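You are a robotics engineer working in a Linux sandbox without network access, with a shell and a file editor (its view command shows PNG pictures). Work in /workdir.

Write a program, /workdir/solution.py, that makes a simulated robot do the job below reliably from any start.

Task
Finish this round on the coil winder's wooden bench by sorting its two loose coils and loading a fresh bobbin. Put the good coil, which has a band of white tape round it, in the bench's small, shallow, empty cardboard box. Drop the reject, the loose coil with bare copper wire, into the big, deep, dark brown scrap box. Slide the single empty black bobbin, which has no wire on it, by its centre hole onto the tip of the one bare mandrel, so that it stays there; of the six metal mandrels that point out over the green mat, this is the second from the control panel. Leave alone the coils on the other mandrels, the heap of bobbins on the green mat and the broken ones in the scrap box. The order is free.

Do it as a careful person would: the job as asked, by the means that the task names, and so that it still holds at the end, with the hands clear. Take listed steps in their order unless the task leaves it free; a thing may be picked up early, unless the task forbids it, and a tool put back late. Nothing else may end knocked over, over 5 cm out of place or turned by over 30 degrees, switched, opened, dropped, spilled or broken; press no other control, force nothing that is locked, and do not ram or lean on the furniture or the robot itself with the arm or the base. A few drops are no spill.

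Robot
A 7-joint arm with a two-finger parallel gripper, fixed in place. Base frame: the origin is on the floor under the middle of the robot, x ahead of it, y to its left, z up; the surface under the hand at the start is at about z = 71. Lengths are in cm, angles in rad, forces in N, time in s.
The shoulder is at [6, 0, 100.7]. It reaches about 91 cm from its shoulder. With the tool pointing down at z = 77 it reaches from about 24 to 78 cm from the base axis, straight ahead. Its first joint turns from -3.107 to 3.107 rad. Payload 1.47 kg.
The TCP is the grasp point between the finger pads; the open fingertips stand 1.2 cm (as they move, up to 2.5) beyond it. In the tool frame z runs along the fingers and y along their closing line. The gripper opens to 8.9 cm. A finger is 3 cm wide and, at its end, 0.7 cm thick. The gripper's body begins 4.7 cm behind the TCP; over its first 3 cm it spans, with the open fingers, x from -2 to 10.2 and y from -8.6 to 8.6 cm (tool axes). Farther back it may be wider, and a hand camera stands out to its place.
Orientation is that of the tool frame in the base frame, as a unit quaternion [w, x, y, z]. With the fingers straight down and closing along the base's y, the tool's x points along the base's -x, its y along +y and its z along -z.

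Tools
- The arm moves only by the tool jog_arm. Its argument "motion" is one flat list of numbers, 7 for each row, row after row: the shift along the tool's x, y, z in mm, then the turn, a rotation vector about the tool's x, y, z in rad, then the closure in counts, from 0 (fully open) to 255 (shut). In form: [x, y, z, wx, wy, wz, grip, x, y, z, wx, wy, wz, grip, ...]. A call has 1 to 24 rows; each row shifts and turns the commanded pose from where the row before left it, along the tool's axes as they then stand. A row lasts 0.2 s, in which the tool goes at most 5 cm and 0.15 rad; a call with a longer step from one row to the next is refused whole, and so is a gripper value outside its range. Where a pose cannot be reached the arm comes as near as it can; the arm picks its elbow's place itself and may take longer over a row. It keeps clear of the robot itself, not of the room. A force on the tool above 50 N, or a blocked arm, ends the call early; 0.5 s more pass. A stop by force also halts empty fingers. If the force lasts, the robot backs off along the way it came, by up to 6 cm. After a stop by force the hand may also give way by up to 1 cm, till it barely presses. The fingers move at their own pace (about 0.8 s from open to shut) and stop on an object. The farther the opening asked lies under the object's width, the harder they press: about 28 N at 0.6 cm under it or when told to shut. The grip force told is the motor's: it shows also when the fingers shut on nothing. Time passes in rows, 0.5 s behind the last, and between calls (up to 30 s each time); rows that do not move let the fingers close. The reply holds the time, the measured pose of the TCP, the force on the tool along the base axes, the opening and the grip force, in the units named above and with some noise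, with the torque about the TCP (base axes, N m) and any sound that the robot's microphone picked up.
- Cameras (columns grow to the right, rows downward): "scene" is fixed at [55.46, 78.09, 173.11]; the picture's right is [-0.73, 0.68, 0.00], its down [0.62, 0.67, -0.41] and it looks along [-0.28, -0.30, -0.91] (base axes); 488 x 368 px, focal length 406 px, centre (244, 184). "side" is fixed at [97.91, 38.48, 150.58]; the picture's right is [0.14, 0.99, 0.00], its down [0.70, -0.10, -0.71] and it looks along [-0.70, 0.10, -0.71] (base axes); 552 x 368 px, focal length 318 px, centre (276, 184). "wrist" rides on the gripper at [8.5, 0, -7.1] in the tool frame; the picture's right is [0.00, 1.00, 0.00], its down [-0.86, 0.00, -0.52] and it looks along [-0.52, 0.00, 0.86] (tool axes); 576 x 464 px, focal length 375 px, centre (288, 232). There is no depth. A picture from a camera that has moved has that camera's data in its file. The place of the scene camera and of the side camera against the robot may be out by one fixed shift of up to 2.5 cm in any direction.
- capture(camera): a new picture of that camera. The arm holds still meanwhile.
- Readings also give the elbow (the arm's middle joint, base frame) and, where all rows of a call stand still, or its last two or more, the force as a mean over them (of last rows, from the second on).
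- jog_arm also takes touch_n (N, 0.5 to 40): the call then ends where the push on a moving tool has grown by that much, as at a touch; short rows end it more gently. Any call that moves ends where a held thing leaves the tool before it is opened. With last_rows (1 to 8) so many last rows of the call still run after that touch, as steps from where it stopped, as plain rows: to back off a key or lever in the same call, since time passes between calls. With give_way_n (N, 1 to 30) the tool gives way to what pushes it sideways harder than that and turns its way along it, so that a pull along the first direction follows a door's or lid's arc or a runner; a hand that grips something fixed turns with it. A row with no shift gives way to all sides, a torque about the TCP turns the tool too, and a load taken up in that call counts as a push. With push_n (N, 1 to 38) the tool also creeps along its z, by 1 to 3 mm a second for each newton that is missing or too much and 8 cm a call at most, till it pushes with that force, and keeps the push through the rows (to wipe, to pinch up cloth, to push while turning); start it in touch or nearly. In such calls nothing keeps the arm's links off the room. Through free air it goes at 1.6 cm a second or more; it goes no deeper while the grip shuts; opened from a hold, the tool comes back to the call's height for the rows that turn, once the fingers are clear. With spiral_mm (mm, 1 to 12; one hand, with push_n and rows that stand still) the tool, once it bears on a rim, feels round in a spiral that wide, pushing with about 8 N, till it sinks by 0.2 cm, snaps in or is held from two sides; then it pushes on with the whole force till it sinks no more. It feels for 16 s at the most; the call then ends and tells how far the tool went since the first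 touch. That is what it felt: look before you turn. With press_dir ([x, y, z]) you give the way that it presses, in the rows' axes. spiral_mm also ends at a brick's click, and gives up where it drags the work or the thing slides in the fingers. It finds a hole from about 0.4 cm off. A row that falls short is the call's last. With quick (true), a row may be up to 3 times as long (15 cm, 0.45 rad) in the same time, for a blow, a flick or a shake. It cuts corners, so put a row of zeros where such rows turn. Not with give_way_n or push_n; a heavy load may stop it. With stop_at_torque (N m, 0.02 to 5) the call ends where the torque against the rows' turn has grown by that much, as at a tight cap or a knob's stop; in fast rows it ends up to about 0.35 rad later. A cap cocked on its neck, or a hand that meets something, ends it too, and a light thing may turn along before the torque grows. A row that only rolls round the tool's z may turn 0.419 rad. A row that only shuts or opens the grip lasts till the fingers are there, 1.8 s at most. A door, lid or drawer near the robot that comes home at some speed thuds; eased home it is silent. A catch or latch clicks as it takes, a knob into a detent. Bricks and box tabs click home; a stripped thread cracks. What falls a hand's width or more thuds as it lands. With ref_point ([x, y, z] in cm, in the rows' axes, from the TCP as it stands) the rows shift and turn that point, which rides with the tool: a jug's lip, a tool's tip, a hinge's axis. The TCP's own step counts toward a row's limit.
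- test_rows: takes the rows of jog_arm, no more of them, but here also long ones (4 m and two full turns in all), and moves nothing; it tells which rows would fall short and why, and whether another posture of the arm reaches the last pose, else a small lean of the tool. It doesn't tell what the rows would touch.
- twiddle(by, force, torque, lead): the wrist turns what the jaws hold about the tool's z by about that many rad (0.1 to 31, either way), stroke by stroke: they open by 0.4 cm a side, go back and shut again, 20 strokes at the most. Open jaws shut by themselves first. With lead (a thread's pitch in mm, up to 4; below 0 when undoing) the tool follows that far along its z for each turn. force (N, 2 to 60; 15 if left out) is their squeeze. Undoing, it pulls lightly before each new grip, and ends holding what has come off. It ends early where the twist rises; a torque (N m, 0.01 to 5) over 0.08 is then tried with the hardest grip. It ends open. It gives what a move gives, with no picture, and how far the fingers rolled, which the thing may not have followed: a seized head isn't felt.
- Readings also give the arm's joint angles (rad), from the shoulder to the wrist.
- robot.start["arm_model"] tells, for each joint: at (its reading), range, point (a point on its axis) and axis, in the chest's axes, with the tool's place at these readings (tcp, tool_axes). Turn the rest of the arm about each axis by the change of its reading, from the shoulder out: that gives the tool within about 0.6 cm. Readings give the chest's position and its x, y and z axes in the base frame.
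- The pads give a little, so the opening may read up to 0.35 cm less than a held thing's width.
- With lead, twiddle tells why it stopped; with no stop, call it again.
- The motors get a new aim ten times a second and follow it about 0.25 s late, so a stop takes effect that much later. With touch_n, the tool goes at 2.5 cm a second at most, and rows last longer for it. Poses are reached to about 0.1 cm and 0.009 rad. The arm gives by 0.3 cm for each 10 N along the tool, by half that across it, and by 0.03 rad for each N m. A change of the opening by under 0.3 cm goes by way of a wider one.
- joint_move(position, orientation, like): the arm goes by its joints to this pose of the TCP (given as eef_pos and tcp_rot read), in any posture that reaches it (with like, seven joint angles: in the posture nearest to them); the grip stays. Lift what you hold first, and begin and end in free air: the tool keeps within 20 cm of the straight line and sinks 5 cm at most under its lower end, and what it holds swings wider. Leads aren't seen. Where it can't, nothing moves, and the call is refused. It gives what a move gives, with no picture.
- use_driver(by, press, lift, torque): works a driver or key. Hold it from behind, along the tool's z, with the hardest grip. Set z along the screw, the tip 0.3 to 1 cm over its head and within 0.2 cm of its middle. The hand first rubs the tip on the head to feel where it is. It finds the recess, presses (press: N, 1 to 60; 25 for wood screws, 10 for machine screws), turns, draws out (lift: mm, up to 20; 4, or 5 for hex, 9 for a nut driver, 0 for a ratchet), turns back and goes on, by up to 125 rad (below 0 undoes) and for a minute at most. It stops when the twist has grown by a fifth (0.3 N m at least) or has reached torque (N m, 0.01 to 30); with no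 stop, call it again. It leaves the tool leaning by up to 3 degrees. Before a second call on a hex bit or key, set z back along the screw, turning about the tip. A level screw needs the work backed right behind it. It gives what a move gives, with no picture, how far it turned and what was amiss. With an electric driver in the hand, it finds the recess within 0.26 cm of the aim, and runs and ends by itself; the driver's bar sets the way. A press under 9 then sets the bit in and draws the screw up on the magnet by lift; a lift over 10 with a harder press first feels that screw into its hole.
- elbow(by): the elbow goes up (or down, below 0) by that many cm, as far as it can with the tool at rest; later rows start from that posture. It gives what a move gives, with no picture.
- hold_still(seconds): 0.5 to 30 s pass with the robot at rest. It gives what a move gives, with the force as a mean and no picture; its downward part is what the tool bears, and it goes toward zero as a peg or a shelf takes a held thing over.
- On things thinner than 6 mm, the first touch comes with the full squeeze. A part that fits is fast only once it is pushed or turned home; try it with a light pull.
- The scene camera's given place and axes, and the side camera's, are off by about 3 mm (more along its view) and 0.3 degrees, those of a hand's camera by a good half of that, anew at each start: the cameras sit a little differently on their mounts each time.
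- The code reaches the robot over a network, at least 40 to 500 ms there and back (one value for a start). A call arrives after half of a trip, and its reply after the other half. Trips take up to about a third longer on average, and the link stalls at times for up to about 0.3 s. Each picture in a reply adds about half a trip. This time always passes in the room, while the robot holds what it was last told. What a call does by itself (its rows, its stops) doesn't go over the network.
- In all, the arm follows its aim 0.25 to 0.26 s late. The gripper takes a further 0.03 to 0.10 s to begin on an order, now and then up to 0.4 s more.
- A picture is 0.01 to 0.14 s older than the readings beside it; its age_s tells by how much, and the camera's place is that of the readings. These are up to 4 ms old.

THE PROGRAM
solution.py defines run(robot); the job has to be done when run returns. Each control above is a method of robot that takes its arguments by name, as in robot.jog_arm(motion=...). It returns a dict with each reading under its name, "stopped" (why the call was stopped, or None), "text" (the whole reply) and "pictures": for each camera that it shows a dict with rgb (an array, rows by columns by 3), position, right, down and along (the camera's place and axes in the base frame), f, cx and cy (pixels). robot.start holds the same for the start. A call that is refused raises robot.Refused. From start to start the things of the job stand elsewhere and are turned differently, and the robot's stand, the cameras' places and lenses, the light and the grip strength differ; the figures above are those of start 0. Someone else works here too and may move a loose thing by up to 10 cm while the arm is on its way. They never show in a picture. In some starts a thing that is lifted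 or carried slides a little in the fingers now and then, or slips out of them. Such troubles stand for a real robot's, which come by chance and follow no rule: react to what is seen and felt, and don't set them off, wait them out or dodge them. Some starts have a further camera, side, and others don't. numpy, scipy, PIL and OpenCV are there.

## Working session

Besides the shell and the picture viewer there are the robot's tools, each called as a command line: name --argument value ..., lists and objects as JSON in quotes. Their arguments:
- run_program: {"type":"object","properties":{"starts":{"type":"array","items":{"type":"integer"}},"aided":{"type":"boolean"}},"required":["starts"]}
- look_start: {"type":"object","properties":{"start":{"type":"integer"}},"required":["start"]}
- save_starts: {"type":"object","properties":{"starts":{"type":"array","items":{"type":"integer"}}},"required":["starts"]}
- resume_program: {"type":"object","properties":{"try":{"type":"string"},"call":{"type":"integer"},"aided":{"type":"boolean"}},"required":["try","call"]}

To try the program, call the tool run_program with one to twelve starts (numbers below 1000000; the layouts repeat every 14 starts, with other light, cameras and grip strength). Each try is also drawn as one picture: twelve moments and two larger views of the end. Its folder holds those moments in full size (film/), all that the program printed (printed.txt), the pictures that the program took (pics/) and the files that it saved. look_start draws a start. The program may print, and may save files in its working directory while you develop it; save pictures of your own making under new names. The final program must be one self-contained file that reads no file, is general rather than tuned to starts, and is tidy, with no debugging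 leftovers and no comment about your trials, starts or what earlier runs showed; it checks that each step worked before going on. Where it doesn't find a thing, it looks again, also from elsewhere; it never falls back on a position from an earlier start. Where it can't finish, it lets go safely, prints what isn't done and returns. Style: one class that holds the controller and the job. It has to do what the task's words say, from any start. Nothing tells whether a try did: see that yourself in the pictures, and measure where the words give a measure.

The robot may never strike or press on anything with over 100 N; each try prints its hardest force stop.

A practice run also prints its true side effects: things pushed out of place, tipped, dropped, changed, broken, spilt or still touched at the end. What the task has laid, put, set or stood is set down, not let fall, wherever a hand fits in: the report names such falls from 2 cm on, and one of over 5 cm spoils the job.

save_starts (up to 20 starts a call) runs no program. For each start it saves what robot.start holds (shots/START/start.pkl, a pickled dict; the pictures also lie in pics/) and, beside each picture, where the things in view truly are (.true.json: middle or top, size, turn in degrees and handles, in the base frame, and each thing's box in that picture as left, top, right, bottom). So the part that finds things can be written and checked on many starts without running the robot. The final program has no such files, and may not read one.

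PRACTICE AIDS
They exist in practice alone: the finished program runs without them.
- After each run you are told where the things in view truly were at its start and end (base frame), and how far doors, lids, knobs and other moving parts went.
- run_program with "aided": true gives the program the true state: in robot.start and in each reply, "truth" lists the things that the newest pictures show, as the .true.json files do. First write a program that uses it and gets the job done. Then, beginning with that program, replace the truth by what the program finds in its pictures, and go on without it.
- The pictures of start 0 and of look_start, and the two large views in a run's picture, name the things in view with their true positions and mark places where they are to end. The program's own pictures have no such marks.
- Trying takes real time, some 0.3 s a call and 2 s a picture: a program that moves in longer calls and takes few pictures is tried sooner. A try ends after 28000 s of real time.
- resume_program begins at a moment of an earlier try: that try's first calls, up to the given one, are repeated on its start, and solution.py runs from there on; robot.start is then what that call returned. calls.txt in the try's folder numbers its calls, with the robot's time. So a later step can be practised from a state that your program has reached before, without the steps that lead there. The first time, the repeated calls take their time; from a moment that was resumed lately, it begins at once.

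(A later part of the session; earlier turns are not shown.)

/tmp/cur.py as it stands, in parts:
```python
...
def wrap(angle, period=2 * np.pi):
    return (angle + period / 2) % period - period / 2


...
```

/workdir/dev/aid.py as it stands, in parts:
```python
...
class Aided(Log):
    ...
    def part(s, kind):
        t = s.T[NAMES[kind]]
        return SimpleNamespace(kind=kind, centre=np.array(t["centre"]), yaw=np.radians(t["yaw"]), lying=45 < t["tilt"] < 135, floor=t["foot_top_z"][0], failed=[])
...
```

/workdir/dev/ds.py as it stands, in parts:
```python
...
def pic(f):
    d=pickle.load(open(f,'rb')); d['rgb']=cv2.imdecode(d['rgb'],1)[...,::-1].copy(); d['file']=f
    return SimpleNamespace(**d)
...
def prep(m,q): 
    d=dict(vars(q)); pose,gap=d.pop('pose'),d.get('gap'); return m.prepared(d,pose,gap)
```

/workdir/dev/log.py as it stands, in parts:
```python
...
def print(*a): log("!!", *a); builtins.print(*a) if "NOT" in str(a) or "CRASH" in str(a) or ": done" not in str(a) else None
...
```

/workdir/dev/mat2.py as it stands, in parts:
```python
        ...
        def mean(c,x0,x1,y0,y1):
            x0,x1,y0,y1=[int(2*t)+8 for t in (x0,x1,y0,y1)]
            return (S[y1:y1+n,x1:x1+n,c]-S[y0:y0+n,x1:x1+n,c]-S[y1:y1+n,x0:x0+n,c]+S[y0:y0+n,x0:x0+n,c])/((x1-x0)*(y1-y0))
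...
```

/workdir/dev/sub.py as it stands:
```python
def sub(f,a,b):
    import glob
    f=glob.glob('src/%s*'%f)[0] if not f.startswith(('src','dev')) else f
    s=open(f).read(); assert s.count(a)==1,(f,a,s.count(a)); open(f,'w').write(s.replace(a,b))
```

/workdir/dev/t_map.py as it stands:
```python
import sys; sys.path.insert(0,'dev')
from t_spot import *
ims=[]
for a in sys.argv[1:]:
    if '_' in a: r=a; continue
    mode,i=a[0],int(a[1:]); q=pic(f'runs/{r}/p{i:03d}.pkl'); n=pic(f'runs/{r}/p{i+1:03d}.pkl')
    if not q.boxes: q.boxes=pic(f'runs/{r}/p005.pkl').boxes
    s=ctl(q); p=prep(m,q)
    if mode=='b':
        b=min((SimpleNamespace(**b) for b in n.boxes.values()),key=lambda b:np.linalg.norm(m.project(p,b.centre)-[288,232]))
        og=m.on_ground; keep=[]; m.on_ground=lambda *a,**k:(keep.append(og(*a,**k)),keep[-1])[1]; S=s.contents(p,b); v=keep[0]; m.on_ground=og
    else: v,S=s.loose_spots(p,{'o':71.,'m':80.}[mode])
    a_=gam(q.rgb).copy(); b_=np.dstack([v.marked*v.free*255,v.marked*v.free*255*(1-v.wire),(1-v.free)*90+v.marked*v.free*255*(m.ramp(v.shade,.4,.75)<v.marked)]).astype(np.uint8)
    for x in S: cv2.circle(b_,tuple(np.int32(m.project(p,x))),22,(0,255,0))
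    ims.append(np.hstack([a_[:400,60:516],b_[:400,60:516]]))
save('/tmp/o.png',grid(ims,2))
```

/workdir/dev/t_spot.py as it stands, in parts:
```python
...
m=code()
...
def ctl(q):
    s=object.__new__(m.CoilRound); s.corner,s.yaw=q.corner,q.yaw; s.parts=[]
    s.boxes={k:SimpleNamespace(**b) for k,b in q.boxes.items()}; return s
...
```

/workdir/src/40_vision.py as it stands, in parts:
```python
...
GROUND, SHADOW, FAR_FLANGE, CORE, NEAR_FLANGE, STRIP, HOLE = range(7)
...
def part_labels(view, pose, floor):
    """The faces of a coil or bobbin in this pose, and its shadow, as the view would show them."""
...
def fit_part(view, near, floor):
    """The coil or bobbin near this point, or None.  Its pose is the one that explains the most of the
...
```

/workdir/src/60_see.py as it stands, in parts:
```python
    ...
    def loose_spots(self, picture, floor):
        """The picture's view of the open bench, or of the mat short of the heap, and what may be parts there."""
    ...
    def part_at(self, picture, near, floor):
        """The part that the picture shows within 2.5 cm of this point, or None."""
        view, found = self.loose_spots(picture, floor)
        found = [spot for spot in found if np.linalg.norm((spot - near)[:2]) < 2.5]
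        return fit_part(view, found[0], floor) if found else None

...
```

```bash
cd /workdir; for r in 408 409 410 411; do echo; echo $r; sed -n '/## spill/,$p' runs/022_start$r/log.txt | grep -v "look_down\|to look\|find_box\|look_asl\|measure_mand\|held_bobbin\|depth_on" | grep -v '71.95.*\[0.[89]\|71.95.* 0.[789]. *0.[0-2].*]' | head -$([ $r = 408 -o $r = 410 ] && echo 40 || echo 12) | cut -c1-150; done
```

```text
408
## spill empty bobbin [12.6   2.04 93.77]
   .fit_mandrel [-0.02  0.05 -0.12] k3.10
   .fit_bobbin [-0.84  0.35 -0.7 ] pitch 0.22 k2.27
!! empty bobbin: the part slipped out of the fingers
   depth None
== empty bobbin t=68 calls=33 pics=13
   .fit_part [ 64.26 -28.38  81.26] 95 ly1 q0.67 [0.08 0.   0.92]
   to the empty bobbin 0 [ 3.39  4.18 82.87] tw -2.6 lean 0.20 room 0.3 [-0.48  0.52 -0.02  1.62  0.15  0.84  2.47]
  p020 picture pick deliver
   .fit_part [ 64.14 -28.48  81.26] 93 ly1 q0.64 [0.06 0.   0.94]
   to the bench 4 [ 14.91 -25.09  73.41] tw 0.2 lean 1.20 room 6.4 [-1.1   0.29 -0.01  2.63 -0.44 -0.51  0.14]
   [stop 132.3] stopped in row 9: the force on the tool changed by as much a [34.73, -39.92, 73.28] 1.86
== empty bobbin t=137 calls=66 pics=21
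   .fit_part [ 33.7  -39.39  72.26] 48 ly1 q0.90 [0.38 0.   0.62]
   to the empty bobbin 0 [ 14.32 -26.12  73.62] tw -1.3 lean 0.00 room 11.1 [-0.92  0.31 -0.04  2.19  0.02  0.65  1.33]
  p027 picture pick deliver
   .fit_part [ 33.73 -39.45  72.26] 47 ly1 q0.89 [1. 0. 0.]
   to the bench 5 [ 18.83 -28.48  73.41] tw -0.1 lean 1.20 room 7.3 [-0.89  0.32 -0.03  2.59  0.34 -0.48 -0.1 ]
   [stop 192.4] stopped in row 9: the force on the tool changed by as much a [31.38, -43.86, 73.32] 2.6
== empty bobbin t=197 calls=94 pics=28
   .fit_part [ 31.09 -44.23  71.95] 18 ly0 q0.96 [0. 0. 1.]
   to the empty bobbin 0 [ 19.16 -28.77  73.62] tw -0.2 lean 0.00 room 7.0 [-1.03  0.38 -0.02  2.08  0.01  0.68  0.19]
  p034 picture pick deliver
   .fit_part [ 31.29 -44.19  71.95] 15 ly0 q0.95 [0. 0. 1.]
   to the mandrel 0 [12.6  7.6 93.7] tw 0.6 lean 1.57 room 2.4 [-0.56  0.48 -0.39  2.11  2.23  1.35 -2.58]
   .fit_mandrel [ 0.    0.   -0.04] k3.16
   .fit_bobbin [ 0.21  0.02 -0.22] pitch -0.01 k2.38
   .fit_bobbin [-0.07  0.02  0.02] pitch -0.00 k2.33
   offset [-0.07  0.01 -0.56] [0.13 0.04 1.47] -0.01
   press [-0.15  0.13 -1.94] [-1.36  0.69 -4.61]
   .fit_bobbin [ 0.03 -0.04 -0.07] pitch 0.05 k2.24
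   offset [-0.17  0.11 -0.09] [ 0.17 -0.    1.4 ] 0.03
   .fit_bobbin [-0.01  0.02  0.02] pitch 0.00 k2.34
   offset [-0.07  0.01 -0.49] [0.16 0.02 1.42] 0.04
   press [ 0.04 -0.04 -1.33] [ 0.77 -1.31 -3.83]
   .fit_bobbin [-0.03 -0.02 -0.01] pitch -0.00 k2.24
   offset [ 0.05 -0.02  0.58] [0.13 0.   1.41] 0.03
   .fit_bobbin [ 0.18 -0.02 -0.93] pitch -0.01 k1.88
   depth 0.7110084383328885
   press [-0.03  0.05 -0.16] [-0.9   1.68 -9.5 ]

409
## spill empty bobbin [ 8.61  0.54 93.69]
!! empty bobbin: the part slipped out of the fingers
== empty bobbin t=55 calls=26 pics=9
   .fit_part [34.07 73.49 80.95] 171 ly0 q0.79 [0. 0. 1.]
   to the empty bobbin 0 [ 8.74  2.55 82.99] tw 0.2 lean 0.70 room 0.4 [ 1.21  0.69 -0.    1.61  0.7   0.21 -0.85]
  p016 picture pick deliver
!! empty bobbin: the empty bobbin is not where it was
== empty bobbin t=98 calls=46 pics=17
   .fit_part [34.07 73.51 80.95] 170 ly0 q0.79 [0. 0. 1.]
   to the empty bobbin 0 [ 8.68  2.59 82.99] tw 0.2 lean 0.70 room 0.4 [ 1.23  0.69 -0.02  1.61  0.69  0.19 -0.81]
  p024 picture pick deliver
!! empty bobbin: the empty bobbin is not where it was

410
## spill empty bobbin [ 8.64  0.52 93.62]
!! empty bobbin: the part slipped out of the fingers
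== empty bobbin t=67 calls=27 pics=9
   .fit_part [28.56 72.96 80.95] 4 ly0 q0.78 [0. 0. 1.]
   to the empty bobbin 0 [ 9.02  2.46 83.01] tw -2.5 lean 0.40 room 0.4 [ 1.19  0.83 -0.02  1.16  0.38  0.89  2.19]
  p016 picture pick deliver
   .fit_part [28.65 73.17 80.95] 0 ly0 q0.81 [0.06 0.   0.94]
   to the bench 0 [ 24.43 -31.57  74.11] tw -0.0 lean 0.40 room 2.5 [ 0.78  0.72  0.02  1.4  -0.01  1.41  0.01]
   [stop 148.6] stopped in row 9: the force on the tool changed by as much a [43.99, 38.29, 73.97] 2.76
== empty bobbin t=154 calls=63 pics=17
   .fit_part [43.42 37.85 71.95] 127 ly0 q0.93 [0. 0. 1.]
   to the empty bobbin 0 [ 23.75 -32.03  73.62] tw -0.1 lean 0.00 room 4.7 [0.79 0.44 0.   1.98 0.01 0.72 0.13]
  p023 picture pick deliver
   .fit_part [43.45 37.79 71.95] 126 ly0 q0.95 [0. 0. 1.]
   to the mandrel 0 [12.6  7.6 93.7] tw 0.3 lean 1.57 room 2.4 [ 1.39  0.61 -0.37  1.89  2.6   1.07 -2.63]
   .fit_mandrel [0.08 0.11 0.03] k3.05
   .fit_bobbin [ 0.03 -0.04  0.04] pitch -0.01 k3.09
   .fit_bobbin [ 0.03 -0.01 -0.02] pitch -0.00 k3.07
   offset [ 0.04 -0.04 -0.54] [ 0.05 -0.05  1.69] -0.01
   press [ 0.01  0.05 -1.27] [-0.59  2.1  -0.8 ]
   .fit_bobbin [-0.02 -0.01  0.02] pitch 0.02 k2.96
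   offset [0.02 0.04 0.62] [ 0.03 -0.06  1.71] 0.01
   .fit_bobbin [ 0.05  0.04 -0.75] pitch 0.02 k2.42
   depth 0.6819569172314466
   press [ 0.02 -0.02 -0.41] [-0.3   0.92 -4.4 ]
   .fit_bobbin [0.22 0.   0.2 ] pitch 0.00 k2.35
   depth 1.9320550468145476
!! good coil: NOT DONE
!! reject coil: NOT DONE
!! empty bobbin: done
t=300 calls=128 pics=33

411
## spill empty bobbin [16.64  0.52 93.58]
!! empty bobbin: the part slipped out of the fingers
== empty bobbin t=56 calls=28 pics=10
   .fit_part [41.67 76.27 81.26] 80 ly1 q0.66 [0. 0. 1.]
   to the empty bobbin 0 [16.79  5.86 82.79] tw 0.3 lean 0.95 room 0.3 [ 1.6   1.01 -0.74  1.36  1.94  0.56 -1.59]
  p017 picture pick deliver
!! empty bobbin: the empty bobbin is not where it was
== empty bobbin t=106 calls=52 pics=18
   .fit_part [41.71 76.23 81.26] 79 ly1 q0.67 [0. 0. 1.]
   to the empty bobbin 0 [16.75  5.82 82.79] tw 0.3 lean 0.95 room 0.3 [ 1.6   1.01 -0.74  1.36  1.94  0.55 -1.58]
  p025 picture pick deliver
!! empty bobbin: the empty bobbin is not where it was
```

```bash
cd /workdir; python3 dev/t_map.py 022_start409 m16 m15 022_start411 m17 022_start410 m16
```

```text
(no output)
```

View /tmp/o.png

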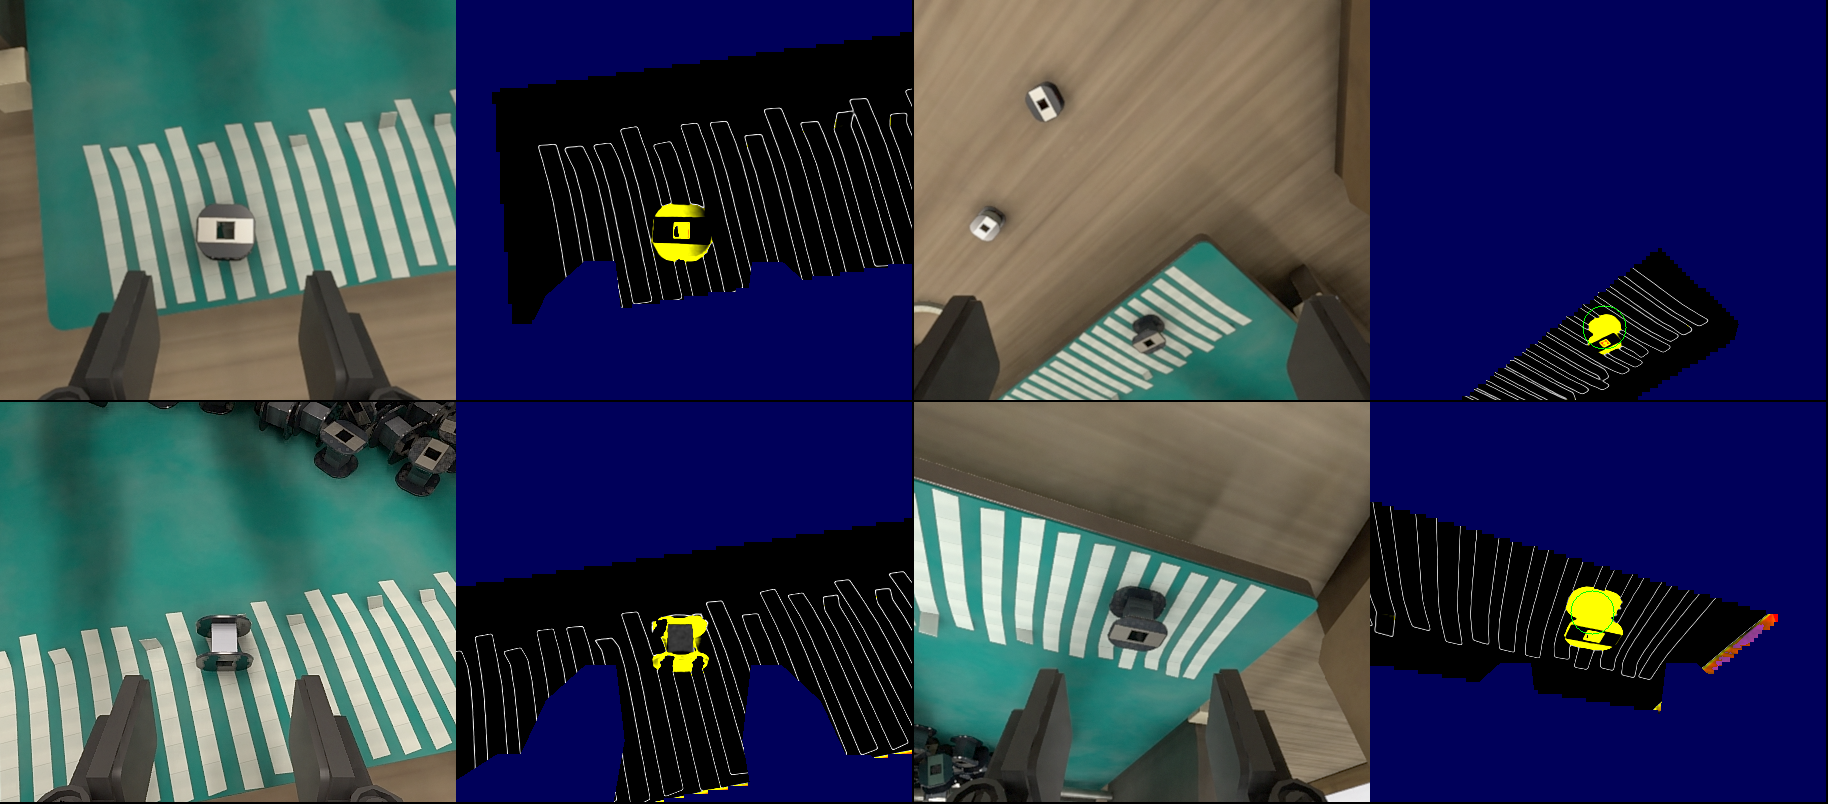

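```bash
cd /workdir; python3 - <<'E'
import sys; sys.path.insert(0,'dev')
from sub import sub
sub('60','''        found = [spot for spot in found if np.linalg.norm((spot - near)[:2]) < 2.5]
        return fit_part(view, found[0], floor) if found else None
''','''        return fit_part(view, next((spot for spot in found if np.linalg.norm(spot - near) < 2.5), near), floor)
''')
sub('40','''    marked, wire, shade = (np.float64(channel[free]) for channel in view.channels)
''','''    marked, wire, shade = (np.float64(channel[free]) for channel in view.channels)
    if marked.sum() < 100:
        return None
''')
sub('40','''    fit_part.q = quality, marked[labels > SHADOW].mean(); fit_part.all = np.array([f[1] for f in fits])
    if quality < 0.45 or marked[labels > SHADOW].mean() < 0.5:''','''    cover = marked[labels > SHADOW].sum() / max(np.sum(body > SHADOW), 1)
    fit_part.q = quality, cover; fit_part.all = np.array([f[1] for f in fits])
    if quality < 0.45 or cover < 0.4:''')
sub('40','''    labels = part_labels(view, (centre, axes), floor)
    core, labels = cv2.erode(np.uint8(labels == CORE), np.ones((3, 3)))[free] > 0, labels[free]
''','''    body = part_labels(view, (centre, axes), floor)
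    core, labels = cv2.erode(np.uint8(body == CORE), np.ones((3, 3)))[free] > 0, body[free]
''')
sub('70','''wrap(np.arctan2(hole[0], hole[2]), np.pi)
''','''pitch
''')
sub('70','''        hole = part.axis @ grasp[1]
''','''        hole = part.axis @ grasp[1]
        pitch = wrap(np.arctan2(hole[0], hole[2]), np.pi) if abs(hole[1]) < 0.7 else 0.0
''')
E
cat > /tmp/a.py <<'E'
import sys; sys.path.insert(0,'dev')
from t_spot import *
for r,i,c,fl in (('022_start409',16,(33.9,73.3,81),80.),('022_start411',17,(41.7,76.4,81.3),80.),('022_start411',17,(37.7,74.4,81.3),80.),('022_start411',17,(41.7,79.4,81.3),80.),('022_start409',16,(37.9,73.3,81),80.),('020_start402',64,None,71.),('020_start402',8,(50,40,72),71.),('020_start402',8,(55,41,72),71.)):
    q=pic(f'runs/{r}/p{i:03d}.pkl'); s=ctl(q); p=prep(m,q); m.fit_part.q=None
    if c is None: c=s.loose_spots(p,fl)[1][0]
    f=s.part_at(p,np.array(c),fl); print(r,i,m.fit_part.q,f and (f.centre,np.degrees(f.yaw),f.lying,f.looks))
E
python3 /tmp/a.py
```

```text
022_start409 16 (np.float64(0.6680782468754871), np.float64(0.4879417990152551)) (array([33.97, 73.31, 80.95]), np.float64(170.93348986542753), False, None)
022_start411 17 (np.float64(0.4369936652429299), np.float64(0.5079102412578599)) None
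022_start411 17 (np.float64(0.04173958216275909), np.float64(0.02111729153523736)) None
022_start411 17 (np.float64(0.3049419999012253), np.float64(0.048070209328145284)) None
022_start409 16 (np.float64(0.014007586666405126), np.float64(0.04651203513365928)) None
020_start402 64 (np.float64(0.3620133201508373), np.float64(0.5478938362813562)) None
020_start402 8 (np.float64(0.7287736740823059), np.float64(0.6126081969461751)) (array([52.67, 43.33, 72.26]), np.float64(-55.670372344810055), True, {'reject coil': np.float64(0.0), 'good coil': np.float64(0.0), 'empty bobbin': np.float64(1.0)})
020_start402 8 (np.float64(0.8888220745211608), np.float64(0.9306313020204848)) (array([52.83, 43.45, 71.95]), np.float64(128.1519791554451), False, None)
```

```bash
cd /workdir; ls; cat build.sh; wc -l src/*; cat src/10_head.py src/20_geom.py
```

```text
__pycache__
build.sh
dev
lg.sh
mont.py
pics
runs
shots
solution.py
src
start0
summ.py
#!/bin/sh
cat src/*.py "$@" > solution.py
python3 -m py_compile solution.py
   49 src/10_head.py
  146 src/20_geom.py
  357 src/40_vision.py
  257 src/50_motion.py
  150 src/60_see.py
  273 src/70_job.py
 1232 total
"""Finish a round on the coil winder's bench: box the good coil, scrap the reject, load a bobbin.

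Lengths are in cm, angles in rad.  A pose is a pair (position, 3x3 axes).  The bench frame has its
origin at the green mat's front corner on the panel's side, x along the mat, y into the machine.
"""
from contextlib import suppress
from itertools import product
from types import SimpleNamespace

import cv2
import numpy as np
from scipy.optimize import least_squares, minimize
from scipy.spatial.transform import Rotation

UP = np.array([0.0, 0.0, 1.0])
QUARTER = np.pi / 2

# The workplace, in the bench frame.
BENCH_Z, MAT_Z = 71.0, 80.0
MANDREL_TIP = (12.6, 9.1, 93.7)
FIXTURES = [  # x, y and z ranges
    ((0, 66), (0, 40), (78.7, 80)),  # the plate under the mat
    ((0, 66), (6, 40), (71, 79)),  # its foot
    ((-5, 80), (8.6, 14), (91, 97)),  # the row of mandrels
    ((-5, 80), (12.5, 60), (71, 100)),  # the turret and its frame
    ((-5, 80), (22, 60), (71, 115)),  # the wire guides
    ((-9.5, -5), (8, 25), (88.5, 98)),  # the clamp lever
    ((-33, -9), (8.5, 40), (86, 100)),  # the control panel's buttons
    ((-33, -9), (12, 40), (100, 118)),  # its screen
]
OPEN_GROUND = {BENCH_Z: ((-29, 66), (-39.4, 12)), MAT_Z: ((0.3, 50), (0.3, 13))}  # where a loose part may be
PACKING = SimpleNamespace(name="packing box", inner=(16.2, 11.9), outer=(19.3, 16.2), rim=78.0, floor=71.4, drop=0)
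SCRAP = SimpleNamespace(name="scrap box", inner=(16.9, 20.4), outer=(21.1, 26.6), rim=85.0, floor=71.4, drop=15)
FLANGE, PART_HEIGHT = (2.52, 2.36), 1.9
KINDS = GOOD, REJECT, BOBBIN = "good coil", "reject coil", "empty bobbin"
BOX_FOR = {GOOD: PACKING, REJECT: SCRAP}

# The hand and the arm.
CAMERA = np.array([8.46, 0.0, -7.1])
FULL_GAP, PICK_GAP, RELEASE_GAP = 8.89, 4.6, 3.7
FINGERTIP = 2.52  # beyond the TCP, with a part between the pads
FINGER_ENDS = np.array([(x, y, FINGERTIP) for x in (-1.5, 1.5) for y in (-2, 2)])
STAND = [((-16, 16), (-15, 15), (0, 74.5)), ((-2, 14), (-8, 8), (74, 108))]  # base frame
MAX_STRETCH, MAX_TWIST = 63.0, 2.7
ROW_SHIFT, ROW_TURN, CALL_ROWS = 3.0, 0.12, 24
HOP = np.array([0.5, 0.6, 0.8, 0.8, 1.0, 0.9, 2.0])  # the most that each joint turns in one joint move
MARGIN = 2.5


# ---------------------------------------------------------------- geometry

def heading(angle):
    """The level unit vector, or vectors, of this heading."""
    return np.stack([np.cos(angle), np.sin(angle), np.zeros_like(angle, dtype=float)], -1)


def wrap(angle, period=2 * np.pi):
    return (angle + period / 2) % period - period / 2


def bearing(vector):
    return np.arctan2(vector[..., 1], vector[..., 0])


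def turn(rotation_vector):
    return Rotation.from_rotvec(rotation_vector).as_matrix()


def pitched(angle):
    return turn([0, angle, 0])


def turn_between(axes_a, axes_b):
    """The rotation vector that takes the first axes into the second."""
    return Rotation.from_matrix(axes_b @ axes_a.T).as_rotvec()


def angle_between(axes_a, axes_b):
    return np.linalg.norm(turn_between(axes_a, axes_b))


def hand_axes(yaw, swing=(0.0, 0.0, 0.0)):
    """Fingers down and the camera toward `yaw`; then the fingers swing toward the level vector
    `swing`, by as many rad as that is long."""
    down = np.column_stack([heading(yaw), heading(yaw - QUARTER), -UP])
    return turn(np.cross(swing, UP)) @ down


def hand_yaw(axes):
    """The yaw that hand_axes was given."""
    return np.arctan2(axes[1, 0] + axes[0, 1], axes[0, 0] - axes[1, 1])


def finger_length(gap):
    """How far the fingertips stand beyond the TCP."""
    return np.interp(gap, [2.5, 4.7, 6.8, FULL_GAP], [FINGERTIP, 2.34, 1.92, 1.22])


def hand_spheres(gap):
    """Spheres (x, y, z, radius; tool frame) that fill the fingers, the hand and the wrist."""
    tip, pad, elbow = finger_length(gap), gap / 2, 4.5 + 0.36 * gap
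    half = [(x, pad + 0.3, tip - 0.4, 0.42) for x in (-1.1, 0, 1.1)]
    for x in (-0.85, 0.85):
        half += [(x, pad + 0.65, tip - 1.7, 0.7), (x, pad + 0.65, tip - 3.1, 0.7), (x, pad + 0.8, tip - 4.5, 0.9),
                 (x, (pad + 0.8 + elbow) / 2, (tip - 9.3) / 2, 0.9), (x, elbow, -4.8, 0.9)]
    half += [(0, 3.1, -6.8, 2.2), (0, 2, -9.5, 3.3), (0, 1.5, -12.5, 3.9)]
    middle = [(0, 0, -6.8, 2.2), (0, 0, -16.5, 5.2), (0, 0, -20.5, 5.0), (0, 0, -24.7, 5.5),
              (5.3, 0, -10, 1.8), (8.6, 0, -8.7, 2.5)]
    return np.array(half + [(x, -y, z, r) for x, y, z, r in half] + middle)


def cuboid(xs, ys, zs):
    return np.array(list(product(xs, ys, zs)), float)


def level_grid(origin, yaw, xs, ys):
    return origin + xs[None, :, None] * heading(yaw) + ys[:, None, None] * heading(yaw + QUARTER)


def block(origin, yaw, ranges):
    """An upright solid, given by its x, y and z ranges in a level frame."""
    axes = turn(yaw * UP)
    ranges = np.array(ranges, float)
    centre = np.array([origin[0], origin[1], 0]) + axes @ ranges.mean(1)
    return centre, axes, np.ptp(ranges, axis=1) / 2


def box_walls(box):
    (ix, iy), (ox, oy) = np.divide(box.inner, 2), np.divide(box.outer, 2)
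    spans = [((ix, ox), (-oy, oy)), ((-ox, -ix), (-oy, oy)), ((-ox, ox), (iy, oy)), ((-ox, ox), (-oy, -iy))]
    return [block(box.centre, box.yaw, (x, y, (BENCH_Z, box.rim))) for x, y in spans]


def part_block(centre):
    return centre, np.eye(3), np.full(3, 1.3)


def in_box(box, point, margin=0.0):
    """Whether the point lies within the box's walls, widened by the margin."""
    local = (point - box.centre) @ turn(box.yaw * UP)
    return np.all(np.abs(local[..., :2]) < np.divide(box.inner, 2) + margin, axis=-1)


def distance_to(solids, points):
    nearest = np.full(points.shape[:-1], np.inf)
    for centre, axes, half in solids:
        over = np.abs((points - centre) @ axes) - half
        distance = np.linalg.norm(np.maximum(over, 0), axis=-1) + np.minimum(over.max(-1), 0)
        nearest = np.minimum(nearest, distance)
    return nearest


def screened(solids, eye, points):
    """Whether a solid stands between the eye and each of the points."""
    hidden = np.zeros(points.shape[:-1], bool)
    for centre, axes, half in solids:
        start, way = (eye - centre) @ axes, (points - eye) @ axes + 1e-9
        shares = (-half - start) / way, (half - start) / way
        enter, leave = np.minimum(*shares).max(-1), np.maximum(*shares).min(-1)
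        hidden |= np.maximum(enter, 0) < np.minimum(leave, 1)
    return hidden


def clearance(poses, gap, solids):
    """The free room round the hand in each of the poses."""
    spheres = hand_spheres(gap)
    positions, axes = (np.array(column) for column in zip(*poses))
    centres = positions[:, None] + spheres[:, :3] @ axes.transpose(0, 2, 1)
    return (distance_to(solids, centres) - spheres[:, 3]).min(1)


def view_pose(target, distance, yaw, slant, tilt):
    """The pose whose camera sees the target from this distance.  The line of sight leans by `slant`
    and the fingers by `tilt`, both from straight down toward `yaw`."""
    axes = hand_axes(yaw, heading(yaw) * tilt)
    sight = heading(yaw) * np.sin(slant) - UP * np.cos(slant)
    return target - distance * sight - axes @ CAMERA, axes


def backed(pose, distance):
    """The pose drawn back along the fingers."""
    return pose[0] - distance * pose[1][:, 2], pose[1]


def raised(pose, height):
    return pose[0] + max(0, height - pose[0][2]) * UP, pose[1]


def line(start, goal, step):
    """The poses on the straight way to the goal, a row apart."""
    shift, spin = goal[0] - start[0], turn_between(start[1], goal[1])
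    count = int(max(np.linalg.norm(shift) / step, np.linalg.norm(spin) / ROW_TURN)) + 1
    return [(start[0] + t * shift, turn(t * spin) @ start[1]) for t in np.arange(1, count + 1) / count]
```

```bash
cd /workdir; cat src/40_vision.py
```

```text
# ---------------------------------------------------------------- pictures

def project(picture, points):
    """The column and the row of each point."""
    offset = points - picture.position
    across = np.stack([offset @ picture.right, offset @ picture.down], -1)
    return across * picture.f / np.maximum(offset @ picture.along, 0.5)[..., None] + [picture.cx - 0.5, picture.cy - 0.5]


def sample(picture, image, grid):
    """The image's values at a grid of points, and 0 outside it."""
    return cv2.remap(image, project(picture, grid).astype(np.float32), None, cv2.INTER_LINEAR)


def painted(picture, faces):
    """A map of labels, with the outline of each face (label, points) painted over those before it."""
    labels = np.zeros(picture.free.shape, np.uint8)
    for label, points in faces:
        cv2.fillConvexPoly(labels, cv2.convexHull(np.int32(16 * project(picture, points))), label, shift=4)
    return labels


def placed(faces, pose):
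    return [(label, pose[0] + points @ pose[1].T) for label, points in faces]


def finger_faces(gap):
    """Outlines in the tool frame that cover the fingers, their links and a part between them."""
    tip, pad = finger_length(gap), gap / 2
    finger = np.vstack([cuboid((-1.65, 1.65), (pad - 0.15, pad + 0.8), [tip + 0.15]),
                        cuboid((-1.65, 1.65), (pad - 0.15, pad + 1.5), (tip - 1.5, tip - 5.2))])
    link = np.vstack([cuboid((-1.9, 1.9), (pad + 0.1, pad + 1.9), (tip - 3.6, tip - 5.2)),
                      cuboid((-1.9, 1.9), (pad, 5.6 + 0.36 * gap), [-5])])
    held = [(1, cuboid((-1.7, 1.7), (-pad, pad), (0.3, 3)))] if gap < 3.2 else []
    return held + [(1, piece * [1, side, 1]) for piece in (finger, link) for side in (1, -1)]


def prepared(shown, pose=None, gap=None):
    """A camera's picture with its log brightness, two tints that shade does not change, and a mask of
    what the fingers leave free."""
    picture = SimpleNamespace(**shown)
    red, green, blue = cv2.split(np.log(cv2.GaussianBlur(np.float32(picture.rgb), (0, 0), 0.7) + 3))
    picture.light, picture.warmth, picture.greenness = green, red - blue, green - red
    picture.free = np.ones_like(green)
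    if pose is not None:
        picture.free -= painted(picture, placed(finger_faces(gap), pose))
    return picture


def window(picture, images, zoom, points=None):
    """The picture, cut to the points' extent and resized, with these images as its channels."""
    low, high = np.zeros(2), np.array(picture.free.shape[::-1])
    if points is not None:
        pixels = project(picture, points)
        low, high = np.clip(pixels.min(0), low, high - 8), np.clip(pixels.max(0), low, high)
    (left, top), (right, bottom) = np.int32(low), np.int32(np.maximum(high, low + 8))
    view = SimpleNamespace(**vars(picture))
    view.f, view.cx, view.cy = zoom * picture.f, zoom * (picture.cx - left), zoom * (picture.cy - top)
    view.free, *view.channels = (cv2.resize(image[top:bottom, left:right], None, fx=zoom, fy=zoom)
                                 for image in [picture.free, *images])
    return view


def ramp(values, low, high):
    return np.clip((values - low) / (high - low), 0, 1)


def best_fit(score, guesses, steps):
    """The numbers with the highest score, climbed to from the best of the guesses, and that score."""
    best = np.array(max(guesses, key=score), float)
    for scale in (1, 0.4):
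        simplex = best + scale * np.vstack([np.zeros(len(best)), np.diag(steps)])
        fit = minimize(lambda numbers: -score(numbers), best, method="Nelder-Mead",
                       options=dict(initial_simplex=simplex, xatol=0.05 * min(steps), fatol=np.inf))
        best = fit.x
    return best, -fit.fun


# ---------------------------------------------------------------- the mat

def mat_pattern(step):
    """A grid round the mat's front corner, and the greenness and light of wood, tape strips and mat on it."""
    xs, ys = np.arange(-4, 34, step) + step / 2, np.arange(-4, 7, step) + step / 2
    regions = ((xs > 0) & (ys[:, None] > 0)) * np.where((2.7 < xs) & (xs < 28.1), 1, 2)
    return xs, ys, np.float32([(-0.2, 0), (0.2, 0.3), (0.6, 0)])[regions]


def mat_image(picture):
    light = cv2.blur(picture.light, (5, 5))
    return np.dstack([np.clip(picture.greenness, -0.2, 0.6), 0.5 * np.clip(light - np.median(light), -0.2, 0.8)])


def fit_mat(pictures, corner, yaw):
    """The mat's corner and yaw, refined from a guess, and the correlation of its pattern with the pictures."""
    xs, ys, pattern = mat_pattern(0.2)
    images = [np.dstack([mat_image(picture), picture.free]) for picture in pictures]

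    def match(numbers):
        grid = level_grid(np.r_[numbers[:2], MAT_Z], numbers[2] / 20, xs, ys)
        seen = np.array([sample(picture, image, grid) for picture, image in zip(pictures, images)])
        free = seen[..., 2] > 0.99
        if free.sum() < 0.4 * free[0].size:
            return 0
        found, wanted = (values - values.mean(0) for values in (seen[free][:, :2], pattern[free.nonzero()[1:]]))
        return np.sum(found * wanted) / (np.linalg.norm(found) * np.linalg.norm(wanted) + 1e-6)

    guesses = [np.r_[corner[:2] + shift, 20 * yaw] for shift in product(np.linspace(-3, 3, 5), repeat=2)]
    numbers, quality = best_fit(match, guesses, (0.6, 0.6, 0.4))
    return np.r_[numbers[:2], MAT_Z], numbers[2] / 20, quality


def find_mat(picture):
    """The same with no guess: the pattern is searched for all round the robot."""
    xs, ys, pattern = mat_pattern(0.5)
    image, found = mat_image(picture), []
    for yaw in np.radians(np.arange(0, 360, 3)):
        grid = level_grid(MAT_Z * UP, yaw, np.arange(-70, 90, 0.5), np.arange(25, 100, 0.5))
        matches = cv2.matchTemplate(sample(picture, image, grid), pattern, cv2.TM_CCOEFF_NORMED)
        _, match, _, (column, row) = cv2.minMaxLoc(matches)
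        found.append((match, yaw, grid[row, column] - xs[0] * heading(yaw) - ys[0] * heading(yaw + QUARTER)))
    _, yaw, corner = max(found, key=lambda option: option[0])
    return fit_mat([picture], corner, yaw)


# ---------------------------------------------------------------- the boxes

def box_outline(shape, centre, yaw):
    """The corners of a box's rim, foot and hanging flaps."""
    (ix, iy), (ox, oy) = np.divide(shape.inner, 2), np.divide(shape.outer, 2)
    flap = shape.rim - min(ix, iy)
    corners = [(ix + 0.6, iy, shape.rim), (ix, iy + 0.6, shape.rim), (ix + 0.3, iy + 0.3, BENCH_Z),
               (ox, iy, flap), (ix, oy, flap)]
    corners = np.vstack([np.multiply(corners, (x, y, 1)) for x, y in product((1, -1), repeat=2)])
    return [centre[0], centre[1], 0] + corners @ turn(yaw * UP).T


def fit_box(pictures, wood, shape, guesses, others=()):
    """The box whose outline holds the most cardboard, which has a warmer tint than the wood.  Its
    quality is the share of cardboard just inside the outline less that just outside."""
    views = []
    for picture in pictures:
        hidden = painted(picture, [(1, box_outline(box, box.centre, box.yaw)) for box in others])
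        free = picture.free * (1 - hidden)
        views.append(window(picture, [(ramp(picture.warmth - wood, 0.02, 0.12) - 0.5) * free, free], 0.5))

    def outlines(numbers):
        faces = [(1, box_outline(shape, numbers, numbers[2] / 10))]
        return [(view, painted(view, faces)) for view in views]

    def score(numbers):
        return sum(np.sum(view.channels[0] * inside) for view, inside in outlines(numbers))

    numbers, _ = best_fit(score, [(centre[0], centre[1], 10 * yaw) for centre, yaw in guesses], (1, 1, 1))
    sums, band = np.zeros((2, 2)), np.ones((9, 9))
    for view, inside in outlines(numbers):
        sides = inside - cv2.erode(inside, band), cv2.dilate(inside, band) - inside
        sums += [[np.sum(channel * side) for channel in view.channels] for side in sides]
    inner, outer = sums[:, 0] / (sums[:, 1] + 50)
    box = SimpleNamespace(**vars(shape))
    box.centre, box.yaw, box.quality = np.r_[numbers[:2], shape.rim], numbers[2] / 10, inner - outer
    return box


def find_box(pictures, wood, shape, places, others=()):
    """The same, searched for at a grid of places and in any yaw."""
    near = fit_box(pictures, wood, shape, [(place, 0) for place in places.reshape(-1, 3)], others).centre
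    fits = [fit_box(pictures, wood, shape, [(near, yaw)], others) for yaw in np.arange(4) * np.pi / 4]
    return max(fits, key=lambda box: box.quality)


# ---------------------------------------------------------------- coils and bobbins

def seen_points(picture, z):
    """Where the rays of every fourth pixel meet this level."""
    rows, columns = np.mgrid[2:picture.free.shape[0]:4, 2:picture.free.shape[1]:4][..., None]
    rays = picture.f * picture.along + (columns - picture.cx) * picture.right + (rows - picture.cy) * picture.down
    return picture.position + rays * (z - picture.position[2]) / np.minimum(rays[..., 2:], -1e-3)


def on_ground(picture, ground, even=True):
    """The picture with only the ground left free, and with maps of what stands out from it.  `wire` is
    coppery and `shade` darker; `marked` is coppery, colder or, on evenly lit ground, much darker."""
    view, green = SimpleNamespace(**vars(picture)), ramp(picture.greenness, 0.3, 0.6)
    view.free = picture.free * cv2.resize(np.float32(ground), picture.free.shape[::-1], interpolation=cv2.INTER_NEAREST)
    plain, light = picture.warmth[view.free > green], picture.light + 0.6 * green
    tint = picture.warmth - (np.median(plain) if plain.size else 0)
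    level = cv2.blur(light * view.free, (121, 121)) / (cv2.blur(view.free, (121, 121)) + 1e-6)
    view.wire, view.shade = ramp(tint, 0.25, 0.55), (level - light) * (1 - green)
    view.marked = np.max([view.wire, ramp(-tint, 0.08, 0.28) * (1 - green), even * ramp(view.shade, 0.4, 0.75)], axis=0)
    return view


def spots(view, grid):
    """The points of a level grid at which a part-sized marked patch stands by itself."""
    step = np.linalg.norm(grid[0, 1] - grid[0, 0])
    distance = np.hypot(*np.mgrid[-3.2:3.3:step, -3.2:3.3:step])
    maps = np.dstack([sample(view, image, grid) for image in (view.marked * view.free, view.free)])
    middle, ring = (cv2.filter2D(maps, -1, np.float32(mask) / mask.sum())
                    for mask in (distance < 1.05, np.abs(distance - 2.7) < 0.4))
    score = middle[..., 0] / np.maximum(middle[..., 1], 0.8) - 1.5 * ring[..., 0] / (ring[..., 1] + 0.02)
    score = cv2.GaussianBlur(np.where(ring[..., 1] > 0.3, score, 0), (0, 0), 0.4 / step)
    peaks = (score > 0.45) & (score == cv2.dilate(score, np.uint8(distance < 2.2)))
    spots.scores = np.sort(score[peaks])[::-1]
    return list(grid[peaks][np.argsort(-score[peaks])])


def rounded(size, radius, levels):
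    """The outline of a rectangle with round corners, at each of the levels."""
    corner = np.divide(size, 2) - radius + radius * heading(np.linspace(0, QUARTER, 5))[:, :2]
    return np.array([(*point * side, z) for point in corner for side in product((1, -1), repeat=2) for z in levels])


# A part's faces, with z along its hole, and which of them are alike in the maps marked, wire and shade.
GROUND, SHADOW, FAR_FLANGE, CORE, NEAR_FLANGE, STRIP, HOLE = range(7)
PART_FACES = [(FAR_FLANGE, rounded(FLANGE, 0.8, (-0.95, -0.87))), (CORE, rounded((1.65, 1.65), 0.6, (-0.87, 0.87))),
              (NEAR_FLANGE, rounded(FLANGE, 0.8, (0.87, 0.95))), (STRIP, cuboid((-1.2, 1.2), (-0.53, 0.53), [0.95])),
              (HOLE, cuboid((-0.4, 0.4), (-0.4, 0.4), [0.95]))]
ALIKE = np.array([(0, 1, 2, 2, 2, 3, 2), (0, 0, 1, 2, 0, 0, 0), range(7)])
SHADOW_DISC = 1.5 * heading(np.arange(12) * np.pi / 6)


def part_labels(view, pose, floor):
    """The faces of a coil or bobbin in this pose, and its shadow, as the view would show them."""
    height = (view.position - pose[0]) @ pose[1][:, 2]
    faces = placed([(label, points * [1, 1, np.sign(height)]) for label, points in PART_FACES], pose)
    if abs(height) < PART_HEIGHT / 2:
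        faces = [faces[0], (FAR_FLANGE, faces[2][1]), faces[1]]
    return painted(view, [(SHADOW, SHADOW_DISC + [*pose[0][:2], floor]), *faces])


def part_pose(floor, x, y, yaw, roll=None):
    """The pose of a part that stands on an end or, given a roll, lies with its hole along the yaw."""
    if roll is None:
        return np.array([x, y, floor + PART_HEIGHT / 2]), turn(yaw * UP)
    axes = np.column_stack([heading(yaw + QUARTER), UP, heading(yaw)]) @ turn(roll * UP)
    return np.array([x, y, floor + FLANGE[0] / 2]), axes


def fit_part(view, near, floor):
    """The coil or bobbin near this point, or None.  Its pose is the one that explains the most of the
    picture when each face has a colour of its own; `looks` tells how like each kind its core is."""
    zoom = np.clip(25 * np.linalg.norm(near - view.position) / view.f, 1, 3)
    view = window(view, [view.marked, view.wire, 0.5 * view.shade], zoom, near + cuboid(*[(-2.1, 2.1)] * 2, (-1.5, 1.5)))
    free = view.free > 0.5
    marked, wire, shade = (np.float64(channel[free]) for channel in view.channels)
    if marked.sum() < 100:
        return None
    values = np.array([marked - marked.mean(), wire - wire.mean(), shade - shade.mean()])

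    def explained(trial):
        labels = part_labels(view, part_pose(floor, *trial), floor)[free]
        counts = np.bincount(labels, minlength=7)
        return sum(np.sum(np.bincount(groups, np.bincount(labels, row, 7)) ** 2 / (np.bincount(groups, counts) + 1e-3))
                   for groups, row in zip(ALIKE, values)) / np.sum(values ** 2)

    fits, yaws, rolls = [], np.arange(12) * np.pi / 12, np.arange(4) * np.pi / 4
    places = near[:2] + 0.5 * np.array(list(product((-1, 0, 1), repeat=2)))
    for turns in (list(product(yaws)), *(list(product(some, rolls)) for some in np.split(yaws, 4))):
        guesses, steps = [(*place, *angles) for place in places for angles in turns], (0.3, 0.3, 0.2, 0.3)
        best, _ = best_fit(explained, guesses, steps[:len(guesses[0])])
        fits.append(best_fit(explained, [best] + [(*best[:2], *angles) for angles in turns], steps[:len(best)]))
    numbers, quality = max(fits, key=lambda fit: fit[1])
    centre, axes = part_pose(floor, *numbers)
    body = part_labels(view, (centre, axes), floor)
    core, labels = cv2.erode(np.uint8(body == CORE), np.ones((3, 3)))[free] > 0, body[free]
    cover = marked[labels > SHADOW].sum() / max(np.sum(body > SHADOW), 1)
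    fit_part.q = quality, cover; fit_part.all = np.array([f[1] for f in fits])
    if quality < 0.45 or cover < 0.4:
        return None
    part = SimpleNamespace(centre=centre, axis=axes[:, 2], yaw=numbers[2], lying=len(numbers) > 3, floor=floor, looks=None, quality=quality)
    if core.any():
        bare = wire[core].mean()
        brightness = np.median(shade[labels == GROUND]) - np.percentile(shade[core], 40); fit_part.b = brightness
        pale = ramp(brightness, -0.3, 0.0) if part.lying else ramp(brightness, -0.8, -0.3)
        part.looks = {REJECT: bare, GOOD: (1 - bare) * pale, BOBBIN: (1 - bare) * (1 - pale)}
    return part


# ---------------------------------------------------------------- the mandrel and the bobbin at it

def strokes(*chains):
    """The chains of points and their mirror images in y, cut into pieces of 2 mm at most."""
    pieces = []
    for chain in chains:
        for start, end in zip(chain, chain[1:]):
            points = np.linspace(start, end, int(np.linalg.norm(np.subtract(end, start)) / 0.2) + 2)
            pieces += zip(points, points[1:])
    return np.vstack([pieces, np.multiply(pieces, (1, -1, 1))])


def slopes(picture, points):
    """A window round the points, whose channels are the colour's slopes to the right and downward."""
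    view = window(picture, [np.float32(picture.rgb)], 3, points)
    colour = cv2.GaussianBlur(view.channels[0], (0, 0), 2.4)
    view.channels = [cv2.Sobel(colour, -1, *way) / (colour.mean() + 10) for way in ((1, 0), (0, 1))]
    return view


def sharpness(view, outlines):
    """How strongly the colour changes across the pieces of each outline."""
    ends = project(view, outlines).astype(np.float32)
    along = ends[..., 1, :] - ends[..., 0, :]
    along /= np.linalg.norm(along, axis=-1, keepdims=True) + 1e-6
    rightward, downward = (cv2.remap(channel, ends.mean(-2), None, cv2.INTER_LINEAR) for channel in view.channels)
    return np.sqrt(np.linalg.norm(rightward * along[..., 1:] - downward * along[..., :1], axis=-1)).mean(1)


def fit_edges(views, outline_at, ranges):
    """The numbers, searched on the grid of these ranges and then refined, whose outline is the sharpest;
    and its contrast, which is its sharpness over the grid's mean."""
    def scores(trials):
        outlines = np.array([outline_at(trial) for trial in trials])
        return np.mean([sharpness(view, outlines) for view in views], axis=0)

    grid, steps = np.array(list(product(*ranges))), [values[1] - values[0] for values in ranges]
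    coarse = scores(grid)
    fits = [best_fit(lambda trial: scores([trial])[0], [grid[index]], steps) for index in np.argsort(-coarse)[:4]]
    numbers, best = max(fits, key=lambda fit: fit[1])
    return numbers, best / (coarse.mean() + 1e-6)


def fit_mandrel(pictures, near, level):
    """The middle of the mandrel's tip, and the fit's contrast.  The axes `level` have x up and z into it."""
    plate = [(1.35, 1.41, 1.82), (2.45, 1.41, 1.82), (2.45, 1.41, 4)]
    holder = [(1.05, 1.26, 1.88), (-1.14, 1.26, 1.88), (-1.14, 0.7, 1.88)]
    chamfer = [(0.42, 0, 0.4), (0.42, 0.41, 0.4), (0.275, 0.265, 0), (0.275, 0, 0)]
    face = [(0.275, 0.265, 0), (-0.265, 0.265, 0), (-0.265, 0, 0)]
    outline = near + strokes(plate, holder, chamfer, chamfer, face) @ level.T
    views = [slopes(picture, near + cuboid((-3, 4.5), (-3.5, 3.5), (-2, 6)) @ level.T) for picture in pictures]
    shift, contrast = fit_edges(views, lambda trial: outline + trial, [np.linspace(-1.05, 1.05, 15)] * 3)
    return near + shift, contrast


def bobbin_outline(upright):
    """The edges of a bobbin seen from above its near end, with x up and z into it; its strip upright or across."""
    x, y = (1.23, 1.14) if upright else (1.12, 1.2)
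    rim = np.vstack([(x, 0, 0), [x - 0.8, y - 0.8, 0] + 0.8 * heading(np.linspace(0, QUARTER, 7)), (0, y, 0)])
    strip = [[(-1.1, 0.53), (1.1, 0.53)]] if upright else [[(edge, 0), (edge, 1.1)] for edge in (-0.53, 0.53)]
    hole = [(0.42, 0), (0.42, 0.41), (-0.385, 0.41), (-0.385, 0)]
    near_end = [[(*point[:2], -0.95) for point in chain] for chain in (rim * [-1, 1, 1], rim[-3:], *strip, hole, hole)]
    return strokes(*near_end, rim[:-2] + [0, 0, 0.9], [(0.58, 0, 0.87), (0.58, 0.58, 0.87), (0.58, 0.58, 0)])


def fit_bobbin(picture, near, axes):
    """A bobbin whose hole runs about along these axes' z: its centre, its pitch about their y, the contrast."""
    view = slopes(picture, near + cuboid((-3, 3), (-2.2, 2.2), (-2.5, 2.5)) @ axes.T)
    sight = (near - picture.position) / np.linalg.norm(near - picture.position)
    ways = np.array([np.cross(axes[:, 1], sight), axes[:, 1], sight])
    ranges = np.linspace(-1.12, 1.12, 29), np.linspace(-0.3, 0.3, 7), (-0.5, 0, 0.5), (-0.15, 0, 0.15)

    def fit(outline):
        return fit_edges([view], lambda trial: near + trial[:3] @ ways + outline @ (axes @ pitched(trial[3])).T, ranges)

    numbers, contrast = max(fit(bobbin_outline(True)), fit(bobbin_outline(False)), key=lambda option: option[1])
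    return near + numbers[:3] @ ways, numbers[3], contrast
```

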